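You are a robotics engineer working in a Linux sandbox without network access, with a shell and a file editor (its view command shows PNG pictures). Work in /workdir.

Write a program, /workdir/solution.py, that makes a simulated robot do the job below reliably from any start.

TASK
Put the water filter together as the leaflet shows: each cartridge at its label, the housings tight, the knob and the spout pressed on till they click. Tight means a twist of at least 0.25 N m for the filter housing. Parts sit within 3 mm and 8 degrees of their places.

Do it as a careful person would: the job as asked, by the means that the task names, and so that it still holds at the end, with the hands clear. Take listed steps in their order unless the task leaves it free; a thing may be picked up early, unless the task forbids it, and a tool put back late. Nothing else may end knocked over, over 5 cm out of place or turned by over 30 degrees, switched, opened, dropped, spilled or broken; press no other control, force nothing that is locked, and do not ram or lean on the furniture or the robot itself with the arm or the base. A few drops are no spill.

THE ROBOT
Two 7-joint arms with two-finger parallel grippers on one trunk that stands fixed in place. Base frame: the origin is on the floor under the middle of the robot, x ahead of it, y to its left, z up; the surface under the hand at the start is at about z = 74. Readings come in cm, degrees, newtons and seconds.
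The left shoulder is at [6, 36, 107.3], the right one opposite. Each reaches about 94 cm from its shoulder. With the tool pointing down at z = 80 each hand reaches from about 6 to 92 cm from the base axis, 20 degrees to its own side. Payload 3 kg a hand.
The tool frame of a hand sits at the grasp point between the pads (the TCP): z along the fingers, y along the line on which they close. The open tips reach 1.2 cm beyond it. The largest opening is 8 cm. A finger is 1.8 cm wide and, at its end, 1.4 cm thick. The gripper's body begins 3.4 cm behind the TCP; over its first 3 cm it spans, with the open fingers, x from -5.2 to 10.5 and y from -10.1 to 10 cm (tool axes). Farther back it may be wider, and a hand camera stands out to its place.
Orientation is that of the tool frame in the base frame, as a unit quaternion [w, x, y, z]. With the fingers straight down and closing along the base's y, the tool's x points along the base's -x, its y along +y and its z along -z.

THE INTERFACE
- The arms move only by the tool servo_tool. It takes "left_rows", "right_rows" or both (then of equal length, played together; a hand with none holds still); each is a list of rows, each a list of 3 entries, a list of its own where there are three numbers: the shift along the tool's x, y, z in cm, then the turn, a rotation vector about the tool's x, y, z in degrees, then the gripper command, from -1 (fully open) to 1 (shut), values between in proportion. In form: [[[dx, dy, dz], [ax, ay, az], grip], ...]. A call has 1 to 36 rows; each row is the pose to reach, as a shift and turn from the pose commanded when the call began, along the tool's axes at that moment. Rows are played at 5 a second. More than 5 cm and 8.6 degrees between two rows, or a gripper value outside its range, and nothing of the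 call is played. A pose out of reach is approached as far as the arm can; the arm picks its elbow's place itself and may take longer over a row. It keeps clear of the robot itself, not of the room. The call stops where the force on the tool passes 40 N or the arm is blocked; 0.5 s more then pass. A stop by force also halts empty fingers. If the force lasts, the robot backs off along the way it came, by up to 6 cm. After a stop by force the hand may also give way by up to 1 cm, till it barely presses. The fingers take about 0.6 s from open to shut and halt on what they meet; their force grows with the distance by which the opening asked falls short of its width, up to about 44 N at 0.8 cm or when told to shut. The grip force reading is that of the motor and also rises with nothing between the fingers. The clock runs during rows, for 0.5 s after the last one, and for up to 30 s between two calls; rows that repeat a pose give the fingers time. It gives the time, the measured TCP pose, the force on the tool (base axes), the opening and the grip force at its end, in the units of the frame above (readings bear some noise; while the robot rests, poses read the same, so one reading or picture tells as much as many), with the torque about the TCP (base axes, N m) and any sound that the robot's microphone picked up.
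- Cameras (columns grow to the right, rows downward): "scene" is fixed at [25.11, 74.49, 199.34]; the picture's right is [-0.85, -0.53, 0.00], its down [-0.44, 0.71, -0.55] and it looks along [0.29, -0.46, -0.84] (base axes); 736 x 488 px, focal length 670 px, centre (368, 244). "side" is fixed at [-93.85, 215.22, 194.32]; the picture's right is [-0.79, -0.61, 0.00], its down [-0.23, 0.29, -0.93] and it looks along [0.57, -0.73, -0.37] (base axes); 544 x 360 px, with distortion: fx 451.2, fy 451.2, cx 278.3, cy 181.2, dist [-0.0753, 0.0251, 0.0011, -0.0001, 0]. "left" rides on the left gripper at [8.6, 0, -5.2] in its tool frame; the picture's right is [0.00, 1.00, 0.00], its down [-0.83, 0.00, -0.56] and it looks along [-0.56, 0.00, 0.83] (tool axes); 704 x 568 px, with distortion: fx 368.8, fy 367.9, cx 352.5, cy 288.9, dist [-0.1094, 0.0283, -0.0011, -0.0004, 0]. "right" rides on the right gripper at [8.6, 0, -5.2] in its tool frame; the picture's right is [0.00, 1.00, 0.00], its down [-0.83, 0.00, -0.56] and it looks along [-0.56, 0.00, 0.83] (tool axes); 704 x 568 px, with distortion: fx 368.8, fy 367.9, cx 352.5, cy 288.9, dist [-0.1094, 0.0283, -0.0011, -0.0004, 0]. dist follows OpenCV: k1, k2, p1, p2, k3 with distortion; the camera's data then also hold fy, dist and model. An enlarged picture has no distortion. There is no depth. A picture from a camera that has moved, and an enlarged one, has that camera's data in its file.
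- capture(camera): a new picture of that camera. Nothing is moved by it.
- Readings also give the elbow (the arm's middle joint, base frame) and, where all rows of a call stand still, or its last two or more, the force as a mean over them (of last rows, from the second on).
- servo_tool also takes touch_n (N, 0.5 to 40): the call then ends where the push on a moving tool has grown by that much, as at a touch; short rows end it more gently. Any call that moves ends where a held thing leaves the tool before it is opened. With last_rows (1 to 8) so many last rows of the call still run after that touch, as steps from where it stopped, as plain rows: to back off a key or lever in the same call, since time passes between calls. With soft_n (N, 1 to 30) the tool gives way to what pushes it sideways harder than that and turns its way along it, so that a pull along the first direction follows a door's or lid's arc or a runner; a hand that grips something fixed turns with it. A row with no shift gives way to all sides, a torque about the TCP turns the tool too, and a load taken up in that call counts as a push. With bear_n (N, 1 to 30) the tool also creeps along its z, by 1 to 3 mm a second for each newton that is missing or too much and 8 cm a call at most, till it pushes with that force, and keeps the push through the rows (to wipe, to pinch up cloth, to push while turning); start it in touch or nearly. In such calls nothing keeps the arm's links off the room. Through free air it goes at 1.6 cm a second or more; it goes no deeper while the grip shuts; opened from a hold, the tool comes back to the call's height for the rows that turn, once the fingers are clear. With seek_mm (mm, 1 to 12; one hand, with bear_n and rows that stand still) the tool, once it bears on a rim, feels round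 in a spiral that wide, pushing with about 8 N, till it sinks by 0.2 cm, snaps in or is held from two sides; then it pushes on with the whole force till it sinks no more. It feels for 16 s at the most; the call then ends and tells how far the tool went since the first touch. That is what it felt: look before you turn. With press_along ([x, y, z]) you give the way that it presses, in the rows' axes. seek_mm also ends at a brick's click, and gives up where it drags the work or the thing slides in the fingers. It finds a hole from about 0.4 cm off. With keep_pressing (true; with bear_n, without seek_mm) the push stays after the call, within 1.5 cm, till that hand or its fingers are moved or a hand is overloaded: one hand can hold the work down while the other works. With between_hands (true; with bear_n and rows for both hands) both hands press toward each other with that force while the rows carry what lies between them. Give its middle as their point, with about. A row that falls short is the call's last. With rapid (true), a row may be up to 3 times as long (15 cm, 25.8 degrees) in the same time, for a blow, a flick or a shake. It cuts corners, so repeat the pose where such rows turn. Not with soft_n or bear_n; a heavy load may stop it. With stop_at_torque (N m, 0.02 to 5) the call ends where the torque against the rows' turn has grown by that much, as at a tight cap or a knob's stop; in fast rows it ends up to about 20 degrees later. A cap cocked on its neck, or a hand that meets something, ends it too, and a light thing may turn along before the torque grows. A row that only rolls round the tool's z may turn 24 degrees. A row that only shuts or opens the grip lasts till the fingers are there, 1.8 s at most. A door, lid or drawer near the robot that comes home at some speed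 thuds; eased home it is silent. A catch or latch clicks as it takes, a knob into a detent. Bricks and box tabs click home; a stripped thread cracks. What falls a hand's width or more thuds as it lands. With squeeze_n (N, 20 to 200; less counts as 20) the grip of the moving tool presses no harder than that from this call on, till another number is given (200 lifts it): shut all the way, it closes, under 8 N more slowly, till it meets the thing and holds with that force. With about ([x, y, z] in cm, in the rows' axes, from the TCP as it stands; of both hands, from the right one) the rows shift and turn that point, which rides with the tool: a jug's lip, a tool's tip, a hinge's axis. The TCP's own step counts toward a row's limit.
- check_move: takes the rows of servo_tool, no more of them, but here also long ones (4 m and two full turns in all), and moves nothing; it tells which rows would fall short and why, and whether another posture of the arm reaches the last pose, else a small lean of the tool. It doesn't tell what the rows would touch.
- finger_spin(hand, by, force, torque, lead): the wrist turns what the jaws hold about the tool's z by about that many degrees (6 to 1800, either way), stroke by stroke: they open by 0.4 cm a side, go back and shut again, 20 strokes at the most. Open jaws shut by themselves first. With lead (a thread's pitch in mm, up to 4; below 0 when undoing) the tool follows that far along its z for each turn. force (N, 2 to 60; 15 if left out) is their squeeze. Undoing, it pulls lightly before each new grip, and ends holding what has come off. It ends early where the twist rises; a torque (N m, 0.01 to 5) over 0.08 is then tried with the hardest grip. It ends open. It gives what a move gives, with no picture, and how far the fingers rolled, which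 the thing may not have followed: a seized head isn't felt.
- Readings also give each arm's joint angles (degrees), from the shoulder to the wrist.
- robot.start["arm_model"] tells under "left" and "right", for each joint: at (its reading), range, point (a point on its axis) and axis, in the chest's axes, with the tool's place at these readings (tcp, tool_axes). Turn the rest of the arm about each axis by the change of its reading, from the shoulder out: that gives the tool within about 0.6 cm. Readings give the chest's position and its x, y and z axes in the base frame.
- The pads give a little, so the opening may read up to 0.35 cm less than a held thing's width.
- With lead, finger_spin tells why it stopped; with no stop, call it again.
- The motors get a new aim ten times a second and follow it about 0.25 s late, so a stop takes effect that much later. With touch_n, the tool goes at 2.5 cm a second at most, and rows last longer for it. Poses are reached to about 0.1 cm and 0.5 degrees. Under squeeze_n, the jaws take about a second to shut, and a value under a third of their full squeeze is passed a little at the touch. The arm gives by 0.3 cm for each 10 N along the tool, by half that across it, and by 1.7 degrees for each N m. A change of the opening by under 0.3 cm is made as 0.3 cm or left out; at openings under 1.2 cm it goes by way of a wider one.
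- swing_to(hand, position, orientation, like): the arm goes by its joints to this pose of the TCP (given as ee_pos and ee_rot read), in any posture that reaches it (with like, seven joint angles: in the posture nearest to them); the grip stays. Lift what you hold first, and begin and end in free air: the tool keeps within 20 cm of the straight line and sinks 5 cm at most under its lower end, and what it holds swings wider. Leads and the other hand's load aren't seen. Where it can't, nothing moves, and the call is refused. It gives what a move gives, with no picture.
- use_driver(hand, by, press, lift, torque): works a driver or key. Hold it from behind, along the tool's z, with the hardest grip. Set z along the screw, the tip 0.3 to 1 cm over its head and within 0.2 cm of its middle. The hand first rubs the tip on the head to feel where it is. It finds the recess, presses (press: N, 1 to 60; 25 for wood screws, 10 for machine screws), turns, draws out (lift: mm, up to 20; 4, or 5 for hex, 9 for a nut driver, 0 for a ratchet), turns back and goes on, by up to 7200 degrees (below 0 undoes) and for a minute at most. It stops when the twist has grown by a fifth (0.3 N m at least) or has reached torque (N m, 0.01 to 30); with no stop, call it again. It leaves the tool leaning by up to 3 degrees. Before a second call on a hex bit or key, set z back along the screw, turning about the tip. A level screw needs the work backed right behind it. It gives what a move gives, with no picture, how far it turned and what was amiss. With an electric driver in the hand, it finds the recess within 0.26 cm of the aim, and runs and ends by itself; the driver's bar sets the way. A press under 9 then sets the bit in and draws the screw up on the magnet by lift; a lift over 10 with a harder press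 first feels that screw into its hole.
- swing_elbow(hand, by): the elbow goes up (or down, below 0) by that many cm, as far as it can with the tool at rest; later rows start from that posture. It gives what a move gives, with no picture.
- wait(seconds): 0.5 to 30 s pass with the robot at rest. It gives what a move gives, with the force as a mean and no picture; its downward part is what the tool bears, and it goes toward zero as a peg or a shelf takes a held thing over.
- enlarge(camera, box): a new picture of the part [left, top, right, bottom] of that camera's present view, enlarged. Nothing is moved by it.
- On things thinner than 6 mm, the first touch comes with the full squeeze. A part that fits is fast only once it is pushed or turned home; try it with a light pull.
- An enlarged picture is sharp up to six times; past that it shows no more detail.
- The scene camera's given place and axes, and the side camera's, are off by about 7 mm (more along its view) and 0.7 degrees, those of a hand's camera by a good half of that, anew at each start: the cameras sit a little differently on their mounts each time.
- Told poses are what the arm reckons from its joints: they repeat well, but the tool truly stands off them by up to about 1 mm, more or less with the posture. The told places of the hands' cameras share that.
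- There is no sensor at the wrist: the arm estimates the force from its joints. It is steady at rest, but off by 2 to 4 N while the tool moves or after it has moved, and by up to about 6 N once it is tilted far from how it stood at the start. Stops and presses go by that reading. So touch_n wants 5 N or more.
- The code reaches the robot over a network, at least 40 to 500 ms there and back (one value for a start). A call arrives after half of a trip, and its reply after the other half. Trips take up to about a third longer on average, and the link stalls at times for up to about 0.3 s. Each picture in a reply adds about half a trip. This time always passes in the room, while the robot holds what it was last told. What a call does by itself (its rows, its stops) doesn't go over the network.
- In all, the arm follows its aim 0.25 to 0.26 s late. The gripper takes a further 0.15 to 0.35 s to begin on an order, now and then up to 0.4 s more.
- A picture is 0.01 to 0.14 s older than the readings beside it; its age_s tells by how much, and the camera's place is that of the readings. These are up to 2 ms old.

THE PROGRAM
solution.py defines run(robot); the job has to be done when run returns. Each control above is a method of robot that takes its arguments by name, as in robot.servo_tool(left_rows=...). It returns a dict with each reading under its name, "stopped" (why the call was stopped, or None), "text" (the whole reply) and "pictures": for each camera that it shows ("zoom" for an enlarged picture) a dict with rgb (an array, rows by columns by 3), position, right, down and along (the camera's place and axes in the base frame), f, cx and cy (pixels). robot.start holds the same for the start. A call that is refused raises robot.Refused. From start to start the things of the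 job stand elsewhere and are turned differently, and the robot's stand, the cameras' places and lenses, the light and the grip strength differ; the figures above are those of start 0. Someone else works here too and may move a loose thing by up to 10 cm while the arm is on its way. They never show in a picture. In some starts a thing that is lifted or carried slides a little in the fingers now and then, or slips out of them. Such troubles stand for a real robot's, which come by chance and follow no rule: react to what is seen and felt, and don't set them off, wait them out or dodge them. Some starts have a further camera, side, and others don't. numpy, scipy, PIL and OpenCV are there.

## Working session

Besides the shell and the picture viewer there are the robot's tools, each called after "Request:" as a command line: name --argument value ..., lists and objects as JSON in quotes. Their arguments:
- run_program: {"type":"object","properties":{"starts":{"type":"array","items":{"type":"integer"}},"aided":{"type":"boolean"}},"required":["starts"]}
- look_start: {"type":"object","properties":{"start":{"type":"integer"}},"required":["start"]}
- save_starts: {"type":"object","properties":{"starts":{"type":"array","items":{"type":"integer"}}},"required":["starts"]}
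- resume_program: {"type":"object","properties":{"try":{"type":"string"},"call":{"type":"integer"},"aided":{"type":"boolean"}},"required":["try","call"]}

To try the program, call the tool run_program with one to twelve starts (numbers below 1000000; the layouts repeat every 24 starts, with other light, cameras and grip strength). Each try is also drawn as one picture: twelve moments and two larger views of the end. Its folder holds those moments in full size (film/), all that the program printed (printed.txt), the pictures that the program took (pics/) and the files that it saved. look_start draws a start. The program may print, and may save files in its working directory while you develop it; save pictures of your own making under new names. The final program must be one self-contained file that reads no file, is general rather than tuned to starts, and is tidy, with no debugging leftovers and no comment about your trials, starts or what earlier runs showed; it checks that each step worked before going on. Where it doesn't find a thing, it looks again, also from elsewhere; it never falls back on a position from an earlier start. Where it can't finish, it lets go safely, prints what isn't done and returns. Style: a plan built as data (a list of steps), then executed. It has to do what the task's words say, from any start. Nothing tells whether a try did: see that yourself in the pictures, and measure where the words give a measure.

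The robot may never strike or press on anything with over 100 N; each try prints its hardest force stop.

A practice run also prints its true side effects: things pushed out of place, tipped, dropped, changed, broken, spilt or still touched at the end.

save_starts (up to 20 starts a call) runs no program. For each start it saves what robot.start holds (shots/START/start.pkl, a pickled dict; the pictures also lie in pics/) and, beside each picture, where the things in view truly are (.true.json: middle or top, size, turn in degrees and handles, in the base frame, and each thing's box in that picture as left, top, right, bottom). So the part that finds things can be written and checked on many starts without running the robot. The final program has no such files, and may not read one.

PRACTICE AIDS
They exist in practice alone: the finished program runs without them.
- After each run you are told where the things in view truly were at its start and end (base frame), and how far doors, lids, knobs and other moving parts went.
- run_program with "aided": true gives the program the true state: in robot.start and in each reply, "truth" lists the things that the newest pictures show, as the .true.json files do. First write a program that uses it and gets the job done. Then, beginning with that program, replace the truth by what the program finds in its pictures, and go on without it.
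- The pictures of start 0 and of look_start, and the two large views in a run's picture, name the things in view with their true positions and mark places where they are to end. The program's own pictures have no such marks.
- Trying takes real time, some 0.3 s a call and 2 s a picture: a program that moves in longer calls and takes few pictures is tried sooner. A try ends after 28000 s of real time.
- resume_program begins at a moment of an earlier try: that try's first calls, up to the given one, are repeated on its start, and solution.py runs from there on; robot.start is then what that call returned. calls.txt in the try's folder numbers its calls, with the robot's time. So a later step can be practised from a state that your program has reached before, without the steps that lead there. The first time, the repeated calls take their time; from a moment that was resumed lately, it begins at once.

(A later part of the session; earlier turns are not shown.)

```bash
cd /workdir; cat src/50_parts.py src/60_scene.py
```

```text
# ----------------------------------------------------------------------------------- the parts
# A part's axes: z along its axis, toward the end that is up when it is fitted; from its middle.

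def surface(cylinder):
    ring = cylinder.radius * spokes(12 if cylinder.radius > 1 else 4) @ swing(Z, cylinder.axis).T
    return np.vstack([cylinder.centre + along * cylinder.axis + ring
                      for along in np.linspace(-cylinder.half, cylinder.half, int(cylinder.half * 1.2) + 2)])


@dataclass(eq=False)
class Kind(Shape):
    """A kind of part."""
    radius: float
    half: float
    colour: int                 # what it is spotted by
    anchors: tuple = (0.0,)     # where along its axis that colour is
    hole: float = 0.0           # the radius of a ring's hole
    reversible: bool = False
    holds: tuple = (0.0,)       # where along its axis it may be gripped; the first is for fitting it
    slant: float = 0.0          # how far the fingers may lean from its axis for that

    @cached_property
    def balls(self):
        """Points on its surface, as balls of no size."""
        return np.pad(np.vstack([surface(solid) for solid in self.solids]), ((0, 0), (0, 1)))


def turned(walls, seams=(), holes=()):
    """The outline of a round part: its walls (radius, low, high), seams between colours, and holes in its ends."""
    def outline(eye):
        pieces = [flanks(eye, 0 * Z, radius, low, high, int(2 * (high - low)) + 1) for radius, low, high in walls]
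        for radius, z in ((walls[0][0], walls[0][1]), (walls[-1][0], walls[-1][2])):
            pieces.append(rim(eye, z * Z, radius, -1 if z * (eye[2] - z) > 0 else 1))
        pieces += [rim(eye, z * Z, radius, 1) for radius, z in seams]
        pieces += [rim(eye, z * Z, radius, count=int(8 + 12 * radius)) for radius, z in holes
                   if np.sign(z) * unit(eye - z * Z)[2] > 0.3]
        return join(pieces)
    return outline


def cartridge(name, colour):
    return Kind(name, skin_of(band(1.85, (-3.7, -2, 0, 2, 3.7), colour, 1), face(4.75, (0.9, 1.6), WHITE, 0.5),
                              face(-4.75, (0.9, 1.6), WHITE, 0.5)),
                turned([(1.88, -4.75, -4.15), (1.85, -4.15, 4.15), (1.88, 4.15, 4.75)], [(1.87, -4.15), (1.87, 4.15)],
                       [(0.55, -4.6), (0.55, 4.6)]),
                [post(-4.75 * Z, 1.9, 9.5)], 1.9, 4.75, colour, anchors=(-2.5, 0, 2.5), reversible=True,
                holds=(3.0, 0.0, -3.0), slant=30)


CARTRIDGES = [cartridge("sediment cartridge", YELLOW), cartridge("carbon cartridge", BLACK),
              cartridge("mineral cartridge", GREEN)]

HOUSING = Kind("housing",
               skin_of(band(2.8, (4.2, 5.3), BLUE, 1), face(5.65, (1, 2.5), BLUE, 1), face(-5.65, (2.3,), GLASS, 0.2),
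                       band(2.6, (-5.2, -3.5, -1, 2), GLASS, 1.2)),
               turned([(2.79, -5.62, 4.0), (2.86, 4.0, 5.3), (2.77, 5.3, 5.6)], [(2.86, 4.0)]),
               [post(-5.62 * Z, 2.9, 11.24)], 2.9, 5.62, BLUE, anchors=(4.75,),
               holds=(4.6, 1.5, -1.5, -4.3))

KNOB = Kind("knob", skin_of(band(1.35, (-0.8, 0, 0.8), BLUE, 1), face(1.1, (0.7, 1.25), BLUE, 0.7), face(-1.1, (0.8, 1.25), BLUE, 0.7)),
            turned([(1.365, -1.01, 1.0)]), [post(-1.1 * Z, 1.4, 2.2)], 1.4, 1.1, BLUE, holds=(0.9, 0.0), slant=30)

COLLAR = Kind("collar",
              skin_of(*[face(z, radii, colour, weight) for z in (-0.7, 0.7)
                        for radii, colour, weight in (((1.3, 1.65), PALE, 1), ((0.75,), WOOD, 0.3), ((2.2,), WOOD, 0.7))]),
              turned([(1.78, -0.68, 0.68)], holes=[(radius, z) for radius in (1.11, 1.8) for z in (-0.61, 0.61)]),
              [post(-0.7 * Z, 1.8, 1.4)], 1.8, 0.7, PALE, anchors=(0.7,), hole=1.15, reversible=True,
              holds=(0.9, 0.3), slant=30)

SEAL = Kind("seal", skin_of(face(0.2, (2.55, 2.75), RED, 1), face(-0.2, (2.55, 2.75), RED, 1)),
            turned([(2.9, -0.13, 0.13)]),
            [post(-0.2 * Z, 2.9, 0.4)], 2.9, 0.2, RED, anchors=(0.2,), hole=2.4, reversible=True,
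            holds=(1.11, 0.7, 0.3))
SEAL_WALL = 2.58

SPOUT_LINE = np.array([(0, 0, -8.1), *[(0, -3.6 * (1 - np.cos(a)), 3.9 + 3.6 * np.sin(a)) for a in np.linspace(0, np.pi, 9)],
                       (0, -7.2, 2.4)])
SPOUT_GRIP = np.array([0, -0.45, 5.6])


def spout_outline(eye):
    points, tangents = join([segment(start, end, int(2 * length(end - start))) for start, end in zip(SPOUT_LINE, SPOUT_LINE[1:])])
    across = unit(np.cross(eye - points, tangents))
    return join([(points + side * across, 0.7 * tangents) for side in (-0.6, 0.6)] + [rim(eye, SPOUT_LINE[0], 0.6, 1, 24)])


SPOUT = Kind("spout", None, spout_outline, [rod(start, end, 0.6) for start, end in zip(SPOUT_LINE, SPOUT_LINE[1:])], 0.6, 8.1, PALE,
             slant=20)


@dataclass(eq=False)
class Thing:
    shape: Shape
    pose: Pose

    def solids(self):
        return [solid.moved(self.pose) for solid in self.shape.solids]

    @property
    def balls(self):
        return np.pad(self.pose.place(self.shape.balls[:, :3]), ((0, 0), (0, 1)))

    @property
    def tilt(self):
        return angle_between(self.pose.R[:, 2], Z)


def seeds(kind, views, solids, low, high):
    """Places between two corners where the views agree on the kind's colour, the likeliest first."""
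    heights = TABLE + (np.arange(0.4, 5.6, 0.55) if kind.hole else np.arange(1, 2 * kind.half + 5, 1.2))
    grid = np.stack(np.meshgrid(np.arange(low[0], high[0], 0.5), np.arange(low[1], high[1], 0.5), heights, indexing="ij"), -1)
    total, looks = np.zeros((2, *grid.shape[:3]), np.float32)
    for view in views:
        shares, seen = view.shades(grid.astype(np.float32), kind.colour)
        total += shares * seen
        looks += seen
    off = np.hypot(*np.mgrid[-4:4.1:0.5, -4:4.1:0.5])
    zones = [(off < 1.1, 1)]
    if kind.hole:
        zones = [((kind.hole < off) & (off < kind.radius), 1), (abs(off - kind.radius - 0.6) < 0.3, -0.7), (off < kind.hole - 0.4, -0.3)]
    votes = cv2.filter2D(total / (looks + 0.7), -1, sum(weight * zone / zone.sum() for zone, weight in zones))
    points, votes = grid[votes > 0.15], votes[votes > 0.15]
    for solid in solids:
        if isinstance(solid, Box) or solid.radius > kind.hole:
            free = solid.distance(points) > -0.2
            points, votes = points[free], votes[free]
    while len(points):
        seed = points[votes.argmax()]
        yield seed
        apart = length((points - seed) * (1, 1, 0.6)) > 2.2
        points, votes = points[apart], votes[apart]


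def rating(kind, views, solids):
    """Rates poses by their likeness, less for being sunk into things or afloat over them."""
    def rate(poses):
        gap = clearances(*carried(poses, kind.balls), solids).min(1, initial=5)
        return likeness(poses, kind.skin, views)[0] - 0.3 * np.maximum(-gap - 0.25, 0) - 0.15 * np.maximum(gap - 0.3, 0)
    return rate


def refit(kind, pose, views, solids):
    """The pose fitted to the part's edges, and the share of them found; less if it neither stands nor lies level."""
    tilting = min(12 / kind.half, 12)
    pose, share = fit_outline(pose, kind.outline, views, (0.6, 0.6, 0.6, tilting, tilting, FIXED), (0.5, 0.4, 0.3, 0.2, 0.15), solids)
    axis = pose.R[:, 2] * (-1 if kind.reversible and pose.R[2, 2] < 0 else 1)
    flat = unit(axis * (1, 1, 0))
    standing = (np.eye(3) if axis[2] > 0 else DOWN, kind.half, (0.3, 0.3, FIXED, FIXED, FIXED, FIXED))
    lying = (np.stack([np.cross(Z, flat), Z, flat], 1), kind.radius - 0.05, (0.3, FIXED, 0.3, FIXED, tilting, FIXED))
    for (R, height, spread), floor in product((standing, lying), (TABLE, BOARD_TOP, PEG_SHOULDER, BASE_TOP)):
        if angle_between(axis, R[:, 2]) < 3 + 0.8 * tilting and abs(floor + height - pose.p[2]) < 0.4:
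            rested = fit_outline(Pose(np.append(pose.p[:2], floor + height), R), kind.outline, views, spread, (0.3, 0.2, 0.15), solids)
            if rested[1] > share - 0.15:
                return rested
    return Pose(pose.p, swing(Z, axis)), share - 0.15


def hollow_end(pose, views, solids):
    """Which end of the knob shows its dark hole: 1 the upper, -1 the lower."""
    hollow = {}
    for end in (1, -1):
        contrasts = [(0.25, 0.05)]
        for view in views:
            points = pose.place(np.vstack([0.15 * spokes(6), 0.9 * spokes(12)]) + end * KNOB.half * Z)
            tones, seen = view.tones(points)
            facing = end * pose.R[:, 2] @ unit(view.pose.p - pose.p)
            if seen.all() and facing > 0.25 and unhidden(points, view.pose.p, solids).all():
                contrasts.append((np.median(tones[6:, 2]) - tones[:6, 2].mean(), facing ** 2))
        values, weights = np.array(contrasts).T
        hollow[end] = np.average(values, weights=weights)
    return max(hollow, key=hollow.get)


def judged(kind, pose, views, solids):
    """The pose refitted, and its quality: over 1 for a part that is plainly there."""
    pose, share = refit(kind, pose, views, solids)
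    if kind is KNOB and hollow_end(pose, views, solids) > 0:
        pose = Pose(pose.p, pose.R @ DOWN)
    return pose, share + rating(kind, views, solids)(stack([pose]))[0]


def search(kind, views, solids, low, high):
    """The pose and quality of the likeliest part of this kind between two corners."""
    axes = [Z] if kind.hole else [Z, -Z] + [heading(angle) for angle in range(0, 360, 15)]
    resting = np.array([swing(Z, axis) for axis in axes])
    tilting = min(30 / kind.half, 15)
    best = (None, 0.0)
    for seed in islice(seeds(kind, views, solids, low, high), 8):
        near = [solid for solid in solids if solid.distance(seed) < 2 * kind.half + 5]
        seeing = sorted((view for view in views if view.shows(view.project(seed))), key=lambda view: length(view.pose.p - seed))[:6]
        rate = rating(kind, seeing, near)
        starts = [Pose(seed + rise * Z - anchor * R[:, 2], R) for rise in (-1, 0, 1) for anchor in kind.anchors for R in resting]
        ratings, tried = rate(stack(starts)), []
        for k in np.argsort(-ratings):
            if len(tried) < 4 and ratings[k] > 0.15 and all(angle_between(starts[k].R[:, 2], axis) > 35 for axis in tried):
                tried.append(starts[k].R[:, 2])
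                pose, score = climb(starts[k], rate, (0.6, 0.6, 0.6, tilting, tilting, 0))
                if score > max(0.45, best[1] - 0.8):
                    best = max(best, judged(kind, pose, seeing, solids), key=lambda found: found[1])
        if best[1] > 1.45:
            break
    return best


# ----------------------------------------------------------------------------------- the scene

ON_LEVEL = (0.6, 0.6, FIXED, FIXED, FIXED, 3)
PLAIN = 1.15
STOCK = [HOUSING] * 3 + CARTRIDGES + [KNOB, SPOUT, COLLAR] + [SEAL] * 3


class Scene:
    """Where things are. The poses of fitted parts are in the base's axes."""

    def __init__(self):
        self.fixtures = {}
        self.loose = []
        self.fitted = []

    @property
    def base(self):
        return self.fixtures[BASE]

    def parts(self, without=None):
        fitted = [Thing(part.shape, self.base.times(part.pose)) for part in self.fitted if part is not without]
        return fitted + [part for part in self.loose if part is not without]

    def solids(self, without=None):
        things = [Thing(shape, pose) for shape, pose in self.fixtures.items()] + self.parts(without)
        return [solid for thing in things for solid in thing.solids()]

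    def masked(self, views, without=None):
        """The views with all other parts set aside."""
        bodies = [surface(part.solids()[-1]) for part in self.parts(without)]
        return [view.without(bodies) for view in views]

    def spot_base(self, views):
        pose, score = spot(BASE.skin, views, lattice(np.arange(48, 92, 1), np.arange(-28, 24, 1.5), (BASE_TOP,)), np.arange(-135, -44, 6))
        if score < 0.6:
            raise Setback("the base is not in sight")
        self.fixtures[BASE] = pose

    def find_base(self, views):
        """Finds the base where it was, or else anywhere on the table."""
        try:
            self.track_base(self.masked(views), [])
        except Setback:
            self.spot_base(views)
            self.track_base(self.masked(views), [])

    def track_base(self, views, solids):
        pose, share = fit_outline(self.base, BASE.outline, views, ON_LEVEL, (0.7, 0.5, 0.3, 0.2, 0.12, 0.1), solids)
        if share < 0.55:
            raise Setback("the base is not where it was")
        self.fixtures[BASE] = pose

    def read_labels(self, views):
        """The cartridge that belongs on each neck, by its label's colour."""
        def share(kind, label):
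            shares, seen = join([view.shades(self.base.place(label + frame(3.3, 0.7, 0.5)), kind.colour) for view in views])
            return shares[seen].mean()

        return max(permutations(CARTRIDGES), key=lambda kinds: sum(map(share, kinds, LABELS)))

    def find_fixtures(self, views):
        x, y, _ = self.base.p
        for shape, xs, ys, z, yaws in (
                (ROOM, np.arange(90, 130, 1), np.arange(-90, -40, 1), TABLE, [0]),
                (LEAFLET, np.arange(x + 5, x + 35, 1.5), np.arange(y - 20, y + 20, 2), TABLE, np.arange(-110, -69, 5)),
                (SEAL_BOARD, np.arange(48, 92, 2), np.arange(y + 15, y + 55, 2), BOARD_TOP, np.arange(-130, -49, 10)),
                (SPOUT_BOARD, np.arange(48, 92, 2), np.arange(y - 55, y - 15, 2), BOARD_TOP, np.arange(-130, -49, 10))):
            pose, score = spot(shape.skin, views, lattice(xs, ys, (z,)), yaws)
            if score < 0.6:
                raise Setback(f"the {shape.name} is not in sight")
            self.fixtures[shape] = pose

    def refit_fixtures(self, views):
        for shape in (ROOM, LEAFLET, SEAL_BOARD, SPOUT_BOARD):
            self.fixtures[shape] = fit_outline(self.fixtures[shape], shape.outline, views, ON_LEVEL, (1, 0.7, 0.5, 0.3))[0]

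    def find_parts(self, views):
        """Finds all parts that are not fitted."""
        self.loose, wanted = [], list(STOCK)
        for part in self.fitted:
            wanted.remove(part.shape)
        for kind in wanted:
            pose, quality = self.find(kind, self.masked(views), self.solids(), (30, self.fixtures[ROOM].p[1]), (self.fixtures[ROOM].p[0], 66))
            if quality > PLAIN - 0.15:
                self.loose.append(Thing(kind, pose))

    def find(self, kind, views, solids, low, high):
        if kind is not SPOUT:
            return search(kind, views, solids, low, high)
        board = self.fixtures[SPOUT_BOARD]
        return judged_spout(Pose(board.place(HOLDER + SPOUT.half * Z), board.R), views, solids)

    def track(self, part, views):
        """Finds a part again at or near its place."""
        views, solids = self.masked(views, part), self.solids(part)
        if part.shape is SPOUT:
            pose, quality = judged_spout(part.pose, views, solids)
        else:
            pose, quality = max(judged(part.shape, part.pose, views, solids),
                                search(part.shape, views, solids, part.pose.p - 6, part.pose.p + 6), key=lambda found: found[1])
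        if quality < PLAIN:
            raise Setback(f"the {part.shape.name} is not where it was")
        part.pose = pose

    def confirm(self, part, view):
        """Corrects a part's place by a picture from just above it."""
        kind, views, solids = part.shape, self.masked([view], part), self.solids(part)
        spread = (0.06, 0.06, FIXED, FIXED, FIXED, 2) if kind is SPOUT else (0.3, 0.3, FIXED, FIXED, FIXED, 4 if 20 < part.tilt < 160 else FIXED)
        pose, share = fit_outline(part.pose, kind.outline, views, spread, (0.5, 0.35, 0.25, 0.15, 0.1), solids, level(*part.pose.p))
        if share < 0.3 or length(pose.p - part.pose.p) > 0.7:
            raise Setback(f"the {kind.name} is not where it was")
        part.pose = pose

    def see_held(self, arm, view):
        """Corrects how the held part sits between the fingers."""
        kind, start = arm.held.shape, arm.pose.times(arm.held.pose)
        spread = {SEAL: (0.15, 0.03, 0.2, 3, 4, FIXED), SPOUT: (0.1, 0.03, 0.05, 1, 2, FIXED)}.get(kind, (0.4, 0.03, 0.4, FIXED, 5, FIXED))
        pose, share = fit_outline(start, kind.outline, [view], spread, (0.6, 0.45, 0.3, 0.2, 0.12, 0.1), hub=arm.pose)
        if share < 0.3:
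            raise Setback(f"the {kind.name} is not seen in the fingers")
        arm.held.pose = arm.pose.inverse().times(pose)

    def check_seat(self, part, views):
        kind, seat = part.shape, self.base.times(part.pose)
        spread = {COLLAR: (0.2, 0.2, 0.3, FIXED, FIXED, FIXED), SPOUT: (0.1, 0.1, 0.2, 1, 1, 8)}.get(kind, (0.3, 0.3, 0.4, 5, 5, FIXED))
        askew = [seat.nudged(np.r_[0.4 * low + 0.7 * Z, 14 * np.cross(Z, low)]) for low in spokes(6)] + [seat.shifted(1.3 * Z)]
        pose, share = max((fit_outline(start, kind.outline, views, spread, (0.5, 0.4, 0.3, 0.2, 0.15, 0.1), self.solids())
                           for start in [seat] + askew * (kind is SEAL)), key=lambda found: found[1])
        if share < (0.5 if kind is SEAL else 0.25) or length(pose.p - seat.p) > 0.35 or length(turn_vector(seat.R.T @ pose.R)) > 6:
            raise Setback(f"the {kind.name} does not sit at its place")


def at_rest(kind, pose):
    """The pose in which a part comes to rest on the table when it is let go of in this one."""
    axis = pose.R[:, 2]
    if abs(axis[2]) > 0.7:
        return Pose(np.append(pose.p[:2], TABLE + kind.half), swing(Z, np.sign(axis[2]) * Z))
    return Pose(np.append(pose.p[:2], TABLE + kind.radius), swing(Z, unit(axis * (1, 1, 0))))


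def judged_spout(pose, views, solids):
    pose, share = fit_outline(pose, SPOUT.outline, views, (0.4, 0.4, 0.03, 1.5, 1.5, 10), (0.6, 0.5, 0.4, 0.3, 0.2, 0.15), solids)
    return pose, 0.85 + share
```

```bash
cd /workdir; cat src/70_planning.py src/80_fitting.py
```

```text
# ------------------------------------------------------------------------------------ planning

RISES = (0, 2.5, 6)
TWISTS = np.arange(0, 360, 7.5)
WORK_PLACE = (48, 0)
STROKE = 1.6            # in radii of the part that is rolled


class Grip(NamedTuple):
    """The tool's pose in a part's axes, how far the fingers open for it, and how ill it serves."""
    pose: Pose
    opening: float
    cost: float = 0.0


class Move(NamedTuple):
    """One arm meets a part at one pose of its tool, opened so far, and leaves it at another."""
    cost: float
    arm: Arm
    part: Thing
    opening: float
    pick: Pose
    put: Pose


def about_z(pose, twists):
    """The stack of this pose turned about z by each angle."""
    turns = turn(np.outer(twists, Z))
    return Pose(turns @ pose.p, turns @ pose.R)


def grips(kind, final):
    """The grips that keep the hand's body off a part; with final, only those from which it can be fitted."""
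    pitches = np.arange(-kind.slant, kind.slant + 1, 10)
    opening = 2 * kind.radius + 1.4
    if kind is SPOUT:
        return [Grip(Pose(SPOUT_GRIP, tool_axes(-90, pitch)), opening) for pitch in pitches]
    if kind is SEAL:
        options = [(0, kind.holds[0])] if final else product(range(-40, 41, 20), kind.holds)
        return [Grip(Pose(side * SEAL_WALL * Y, tool_axes(0, pitch)).nudged(np.array([0, 0, -hold, 0, 0, 0])), 1.7, 4 * hold + abs(pitch) / 20)
                for (pitch, hold), side in product(options, (-1, 1))]
    options = product(pitches, kind.holds[:1], (0,)) if final else product(
        range(-180, 180, 10), kind.holds, (0, 0.5, 0.9) if kind.half < 2 else (0, 0.8))
    found = [Grip(Pose(hold * Z, tool_axes(0, pitch)).nudged(np.array([0, 0, -back, 0, 0, 0])), opening,
                  5 * back * abs(np.sin(np.radians(pitch))) * (kind.half > 2))
             for pitch, hold, back in options if hold * np.cos(np.radians(pitch)) + back < max(1.0, 2 * kind.half)]
    if 1 < kind.half < 2 and not final:
        found.append(Grip(Pose(-0.3 * X, np.stack([Y, Z, X], 1)), opening))
    return [grip for grip in found if clearances(*carried(stack([grip.pose]), BODY_BALLS), kind.solids).min() > -0.1]


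def best_picks(arm, part, options, solids):
    """For each grip that the arm can take: its cost, the grip and the tool's pose; the cheapest first."""
    kind = part.shape
    ends = [part.pose, Pose(part.pose.p, part.pose.R @ DOWN)][:1 + kind.reversible]
    found = {}
    for end, (number, grip) in product(ends, enumerate(options)):
        local = about_z(grip.pose, [0] if kind is SPOUT else TWISTS)
        places, turns = end.place(local.p), end.R @ local.R
        for k in np.flatnonzero((turns[:, 2, 2] < -0.45) & (abs(turns[:, 2, 1]) < 0.52)):
            found.setdefault(grip.opening, []).append((number, Pose(places[k], turns[k])))
    picks = []
    for opening, some in found.items():
        poses = stack([pose for _, pose in some])
        costs = arm.strain(poses, solids, opening, RISES) + 6 * abs(poses.R[:, 2, 1]) + (arm.chain.twist(poses) / 120) ** 2
        picks += [(cost + options[number].cost, number, pose) for cost, (number, pose) in zip(costs, some) if cost < np.inf]
    best = {}
    for cost, number, pose in sorted(picks, key=lambda pick: pick[0]):
        best.setdefault(number, (cost, options[number], pose))
    return list(best.values())


def fittings(arm, kind, grip, seat, solids):
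    """The tool's poses that put a part so gripped at its seat, and their costs; the camera should face the labels."""
    local = about_z(grip.pose, [0] if kind is SPOUT else TWISTS)
    poses = Pose(seat.place(local.p), seat.R @ local.R)
    return poses, arm.strain(poses, solids, grip.opening - 0.5, RISES) + 1.5 * (1 + poses.R[:, :, 0] @ seat.R[:, 1])


def stagings(arm, kind, grip, places, solids):
    """The tool's poses that set a part so gripped on the table, standing if that can be, and their costs."""
    slack = 26 if kind.half < 2 else 2
    poses, costs = [], []
    for lean in range(-70, 71, 10):
        part = Pose(0 * Z, tool_axes(0, lean)).times(grip.pose.inverse())
        tilt = angle_between(part.R[:, 2], Z)
        tilt = min(tilt, 180 - tilt) if kind.reversible else tilt
        if min(tilt, abs(tilt - 90)) <= slack and (tilt < 45 or not kind.hole):
            height = TABLE - part.place(kind.balls[:, :3])[:, 2].min()
            if kind.hole:
                height = max(height, TABLE + tip_depth(tool_axes(0, lean)))
            for place, twist in product(places, TWISTS[::2]):
                poses.append(Pose(np.append(place[:2], height) - turn(twist * Z) @ (part.p * (1, 1, 0)), tool_axes(twist, lean)))
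                crosswise = abs((turn(twist * Z) @ part.R[:, 2])[0])
                costs.append(place[2] + (tilt / 10 if tilt < 45 else 12 + abs(tilt - 90) / 10 + 3 * crosswise))
    if not poses:
        return None, np.array([np.inf])
    poses = stack(poses)
    return poses, arm.strain(poses, solids, grip.opening, RISES[::2]) + costs + (arm.chain.twist(poses) / 150) ** 2


def room_at(places, solids):
    """How far these places on the table are from all that stands on it."""
    points = places * (1, 1, 0) + (TABLE + 1.5) * Z
    return np.min([gaps for solid in solids if (gaps := solid.distance(points)).max() > 2], 0)


def free_places(scene, part):
    """A few roomy places on the table for both arms to reach: x, y and a cost."""
    places = lattice(np.arange(42, 56, 3), np.arange(-16, 17, 4), (0,))
    room = room_at(places, scene.solids(part))
    places[:, 2] = 6 * ramp(room, 12, 5) + length(places[:, :2] - WORK_PLACE) / 12
    return places[np.argsort(places[:, 2] + 99 * (room < 4.5))[:2]]


def carrying_moves(scene, arm, part, options, endings):
    """Moves that begin with one of these grips and end at the best of the poses that endings gives for it."""
    solids, found = scene.solids(part), []
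    for cost, grip, pick in best_picks(arm, part, options, solids):
        if all(cost < move.cost - 1 for move in found):
            puts, costs = endings(grip, pick, solids)
            k = costs.argmin()
            if costs[k] < np.inf:
                found.append(Move(cost + costs[k], arm, part, grip.opening, pick, puts.item(k)))
    return found


def mending_moves(scene, arm, part, seat):
    """The fingers at the low and the high side of a seal that lies askew on its neck, and then on either side of the neck."""
    off = (part.pose.p - seat.p) * (1, 1, 0)
    if part.shape is not SEAL or length(off) > 2.2:
        return []
    opening, low = 2 * SEAL.radius + 0.8, unit(off + 3 * part.pose.R[:, 2] * (1, 1, 0))
    picks = Pose(np.tile([*part.pose.p[:2], BASE_TOP + TIP + 0.15], (len(TWISTS), 1)), turn(np.outer(TWISTS, Z)) @ DOWN)
    costs = arm.strain(picks, scene.solids(part), opening, RISES) + 15 * abs(picks.R[:, :, 0] @ low)
    k = (costs + (arm.chain.twist(picks) / 120) ** 2).argmin()
    return [Move(costs[k], arm, part, opening, picks.item(k), picks.item(k).shifted(-off))] if costs[k] < np.inf else []


def moves_to_seat(scene, arm, part, seat):
    if part.shape is SEAL and part.tilt > 1:
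        return []
    return carrying_moves(scene, arm, part, grips(part.shape, True),
                          lambda grip, pick, solids: fittings(arm, part.shape, grip, seat, solids))


def moves_to_table(scene, arm, part):
    places = free_places(scene, part)
    return carrying_moves(scene, arm, part, grips(part.shape, False),
                          lambda grip, pick, solids: stagings(arm, part.shape, grip, places, solids))


def hopping_moves(scene, arm, part):
    """Short moves that take a seal across its outside and lay it on the table nearby."""
    def landings(grip, pick, solids):
        shifts = np.vstack([reach * spokes(18) for reach in (7, 10, 13, 17)])
        turns = np.tile(pick.R, (len(shifts), 1, 1))
        puts = Pose((pick.p + shifts) * (1, 1, 0) + (TABLE + tip_depth(pick.R)) * Z, turns)
        costs = length(shifts) / 2 + length(puts.p[:, :2] - WORK_PLACE) / 7 + 20 * ramp(room_at(puts.p, solids), 5, 3)
        costs += arm.strain(puts, solids, grip.opening, RISES)
        for share in (0.25, 0.5, 0.75):
            costs += arm.strain(Pose(pick.p + share * shifts + RISES[1] * Z, turns), solids, grip.opening) / 3
        return puts, costs

    across = [Grip(Pose((0.25 + abs(pitch) / 75) * Z, tool_axes(0, pitch)), 2 * SEAL.radius + 0.9, abs(pitch) / 10)
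              for pitch in range(-20, 21, 10)]
    return carrying_moves(scene, arm, part, across, landings) if part.shape is SEAL else []


def strokes_to_grip(scene, arm, part, way):
    """How many strokes roll a lying part along way till it can be gripped; None if it meets something first."""
    kind, solids = part.shape, scene.solids(part)
    now = clearances(*carried(stack([level(0, 0, 0)]), part.balls), solids)[0]
    for strokes in range(1, 6):
        rolled = Thing(kind, part.pose.shifted(strokes * STROKE / 2 * kind.radius * way))
        if (clearances(*carried(stack([level(0, 0, 0)]), rolled.balls), solids)[0] < np.minimum(now, 0) - 0.4).any():
            return None
        if best_picks(arm, rolled, grips(kind, False), solids):
            return strokes
    return None


def fingertips_at(points):
    """The stack of tool poses, leaning and turned in many ways, that put the lowest corner of the shut fingers at these points."""
    leans = [0 * Z] + [lean * heading(side) for lean in (20, 35, 50) for side in range(0, 360, 30)]
    turns = np.array([turn(lean) @ tool_axes(twist) for lean, twist in product(leans, TWISTS[::2])])
    corners = (turns @ (np.tanh(-10 * turns[:, 2]) * (0.9, 1.3, TIP))[..., None])[..., 0]
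    return Pose(np.vstack([point - corners for point in points]), np.tile(turns, (len(points), 1, 1)))


def rolling_moves(scene, arm, part):
    """Strokes of the fingertips over a lying part that roll it out of a tight place."""
    kind, axis, solids, found = part.shape, part.pose.R[:, 2], scene.solids(part), []
    if kind.half < 2 or abs(axis[2]) > 0.3:
        return found
    for way in np.outer((1, -1), unit(np.cross(Z, axis))):
        strokes = strokes_to_grip(scene, arm, part, way)
        if strokes is None:
            continue
        picks = fingertips_at(part.pose.p + kind.radius * (0.95 * Z - 0.3 * way) + np.outer((-0.4, 0, 0.4), kind.half * axis))
        puts = picks.shifted(STROKE * kind.radius * way)
        costs = arm.strain(picks, solids, 0, RISES) + 2 * abs(picks.R[:, :, 1] @ way) + abs(part.pose.local(picks.p)[:, 2]) / 2
        live = costs < np.inf
        costs[live] += arm.strain(puts.item(live), solids, 0, RISES) if live.any() else 0
        k = costs.argmin()
        if costs[k] < np.inf:
            found.append(Move(costs[k] + 5 * strokes, arm, part, 0, picks.item(k), puts.item(k)))
    return found


def viewpoints(arm, points, solids, hiding, count):
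    """Poses from which the arm's camera sees these points well, from different sides."""
    target = points.mean(0)
    options = lattice((21, 27, 35, 45), np.arange(-90, 136, 22.5), (15, 30, 45))
    poses = stack([viewpoint(target, *option) for option in options])
    eyes = poses.p + poses.R @ CAMERA_PLACE
    costs = arm.strain(poses, solids, FULL_OPENING) + options[:, 0] / 6 + abs(options[:, 2] - 32) / 20 + (options[:, 1] / 90) ** 2
    costs[clearances(*carried(poses, finger_balls(FULL_OPENING)), solids).min(1) < 2.5] = np.inf
    for k in np.flatnonzero(costs < np.inf):
        costs[k] += 10 * (1 - unhidden(points, eyes[k], hiding).mean())
    chosen = []
    while len(chosen) < count and costs.min() < np.inf:
        k = costs.argmin()
        chosen.append(poses.item(k))
        costs = costs + 8 * ramp(angle_between(eyes - target, eyes[k] - target), 42, 10)
    return chosen


# ---------------------------------------------------------------------- what the hands do close up

def take_firmly(arm, kind):
    arm.grip(0, squeeze_n=40)
    for _ in range(5):
        arm.pause()
        if arm.read("gripper_force") > 10:
            break
    if not max(2 * min(kind.radius, kind.half) - 0.6, 0.3) < arm.width < 2 * kind.radius + 0.3:
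        raise Setback(f"the fingers missed the {kind.name}")


def take_by_wall(arm, kind):
    """Pinches the wall of the soft ring, with the fingertips as low as they go."""
    arm.line(arm.pose.shifted(0.12 * arm.pose.R[:, 2]))
    take_firmly(arm, kind)


def take_lightly(arm):
    """Closes just so far that the soft ring is held and stays round."""
    opening = 2 * SEAL.radius - 0.07
    for _ in range(16):
        arm.grip(opening, squeeze_n=200)
        if arm.read("gripper_force") < 3.5:
            arm.pause()
        force = arm.read("gripper_force")
        if 0.7 < force < 3.5:
            return
        opening += 0.013 if force > 2 else -0.017
        arm.grip(opening + 0.6)
    raise Setback("the seal could not be held")


def work_down(arm, goal, low):
    """Pushes a seal's low side in to its neck, then strokes the high side down off the neck's rim."""
    arm.line(goal, step=0.3, touch_n=8)
    arm.grip(2 * SEAL.radius - 0.05, squeeze_n=200)
    arm.grip(2 * SEAL.radius + 0.6)
    arm.line(goal.shifted(2.3 * Z), step=0.8)
    arm.grip(5.3)
    arm.line(goal.shifted(0.5 * low + 2.3 * Z))
    arm.line(goal.shifted(0.5 * low + 0.3 * Z), step=0.2, touch_n=5)
    arm.line(arm.pose.shifted(-0.55 * low), step=0.04, bear_n=7, press_along=downward(arm))
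    arm.line(arm.pose.shifted(RISES[-1] * Z), step=1.2)


def let_go(arm, rise):
    arm.held = None
    arm.grip(max(arm.source.opening - 0.3, arm.width))
    arm.line(arm.pose.shifted(rise * way_up(arm.pose.R)), step=1.2)


def aim(arm, put, target):
    """The tool's pose near put that brings the held part's axis and middle to target's."""
    axis = put.R @ arm.held.pose.R[:, 2]
    R = swing(axis, np.sign(axis @ target.R[:, 2]) * target.R[:, 2]) @ put.R
    return Pose(target.p - R @ arm.held.pose.p, R)


def downward(arm):
    return (arm.pose.R.T @ -Z).tolist()


def lower(arm, goal):
    """Lowers the tool toward goal and a little beyond, till it touches; gives its height over goal."""
    arm.line(goal.shifted(-0.5 * Z), step=0.4, touch_n=6)
    check_hold(arm)
    return arm.pose.p[2] - goal.p[2]


def check_hold(arm):
    if arm.lost_hold or arm.width < 0.3:
        raise Setback(f"the {arm.held.shape.name} slipped out of the fingers")


def slip_on(arm, goal):
    """Lowers the held part onto or into its place, feeling for the way where it meets a rim."""
    for _ in range(3):
        if lower(arm, goal) < 0.4:
            return
        arm.play([arm.pose] * 4, bear_n=8, seek_mm=4, press_along=downward(arm))
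        goal = Pose(np.append(arm.pose.p[:2], goal.p[2]), goal.R)
    raise Setback(f"the {arm.held.shape.name} does not go on")


def lay_round(arm, goal):
    """Brings a seal as far down over its neck as the finger inside it lets it."""
    arm.line(goal, step=0.5, touch_n=7)
    arm.settle(goal)
    check_hold(arm)


def screw_on(arm, goal):
    slip_on(arm, goal)
    for _ in range(4):
        arm.order("finger_spin", hand=arm.name, by=720, force=25, torque=0.4, lead=3)
        arm.opening = arm.width
        tight = "rose to the torque" in arm.reply["text"]
        if tight:
            break
    if tight and arm.pose.p[2] > goal.p[2] - 0.3:
        arm.order("finger_spin", hand=arm.name, by=-720, force=35, torque=0.8, lead=-3)
        take_firmly(arm, HOUSING)
        arm.line(arm.pose.shifted(10 * Z), step=0.8, touch_n=12)
        arm.unwind()
        raise Setback("the housing sits cocked on its neck")
    let_go(arm, 8)
    arm.unwind()
    if not tight:
        raise Setback("the housing does not get tight")


def press_on(arm, goal):
    arm.clicked = False
    slip_on(arm, goal)
    for force in (25, 30):
        arm.play([arm.pose] * 15, bear_n=force, press_along=downward(arm))
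        if arm.clicked:
            return
    raise Setback(f"the {arm.held.shape.name} does not click")


class Step(NamedTuple):
    """One part to fit. Heights are counted from its seat, where its middle ends in the base's axes."""
    panel: int          # on the leaflet
    name: str
    kind: Kind          # None for the cartridge that the label at this seat asks for
    seat: np.ndarray
    entry: float        # the height at which it is just clear of what it goes on
    rest: float         # the height to which it is lowered
    fit: Callable


PLAN = [
    *[Step(2, f"seal round neck {k + 1}", SEAL, NECKS[k] + 0.2 * Z, 2.8, 2.9, lay_round) for k in (2, 1, 0)],
    *[Step(3, f"cartridge at label {k + 1}", None, NECKS[k] + 4.75 * Z, 2.8, 0, slip_on) for k in (0, 1, 2)],
    *[Step(4, f"housing tight on neck {k + 1}", HOUSING, NECKS[k] + 6.05 * Z, 9.1, 0.75, screw_on) for k in (0, 1, 2)],
    Step(5, "knob clicked on its stem", KNOB, STEM + 1.1 * Z, 1.6, 0.3, press_on),
    Step(6, "collar over the socket", COLLAR, SOCKET + 0.7 * Z, 2.2, 0.1, slip_on),
    Step(7, "spout clicked into the socket", SPOUT, SOCKET + 8.1 * Z, 2.2, 0.1, press_on),
]
```

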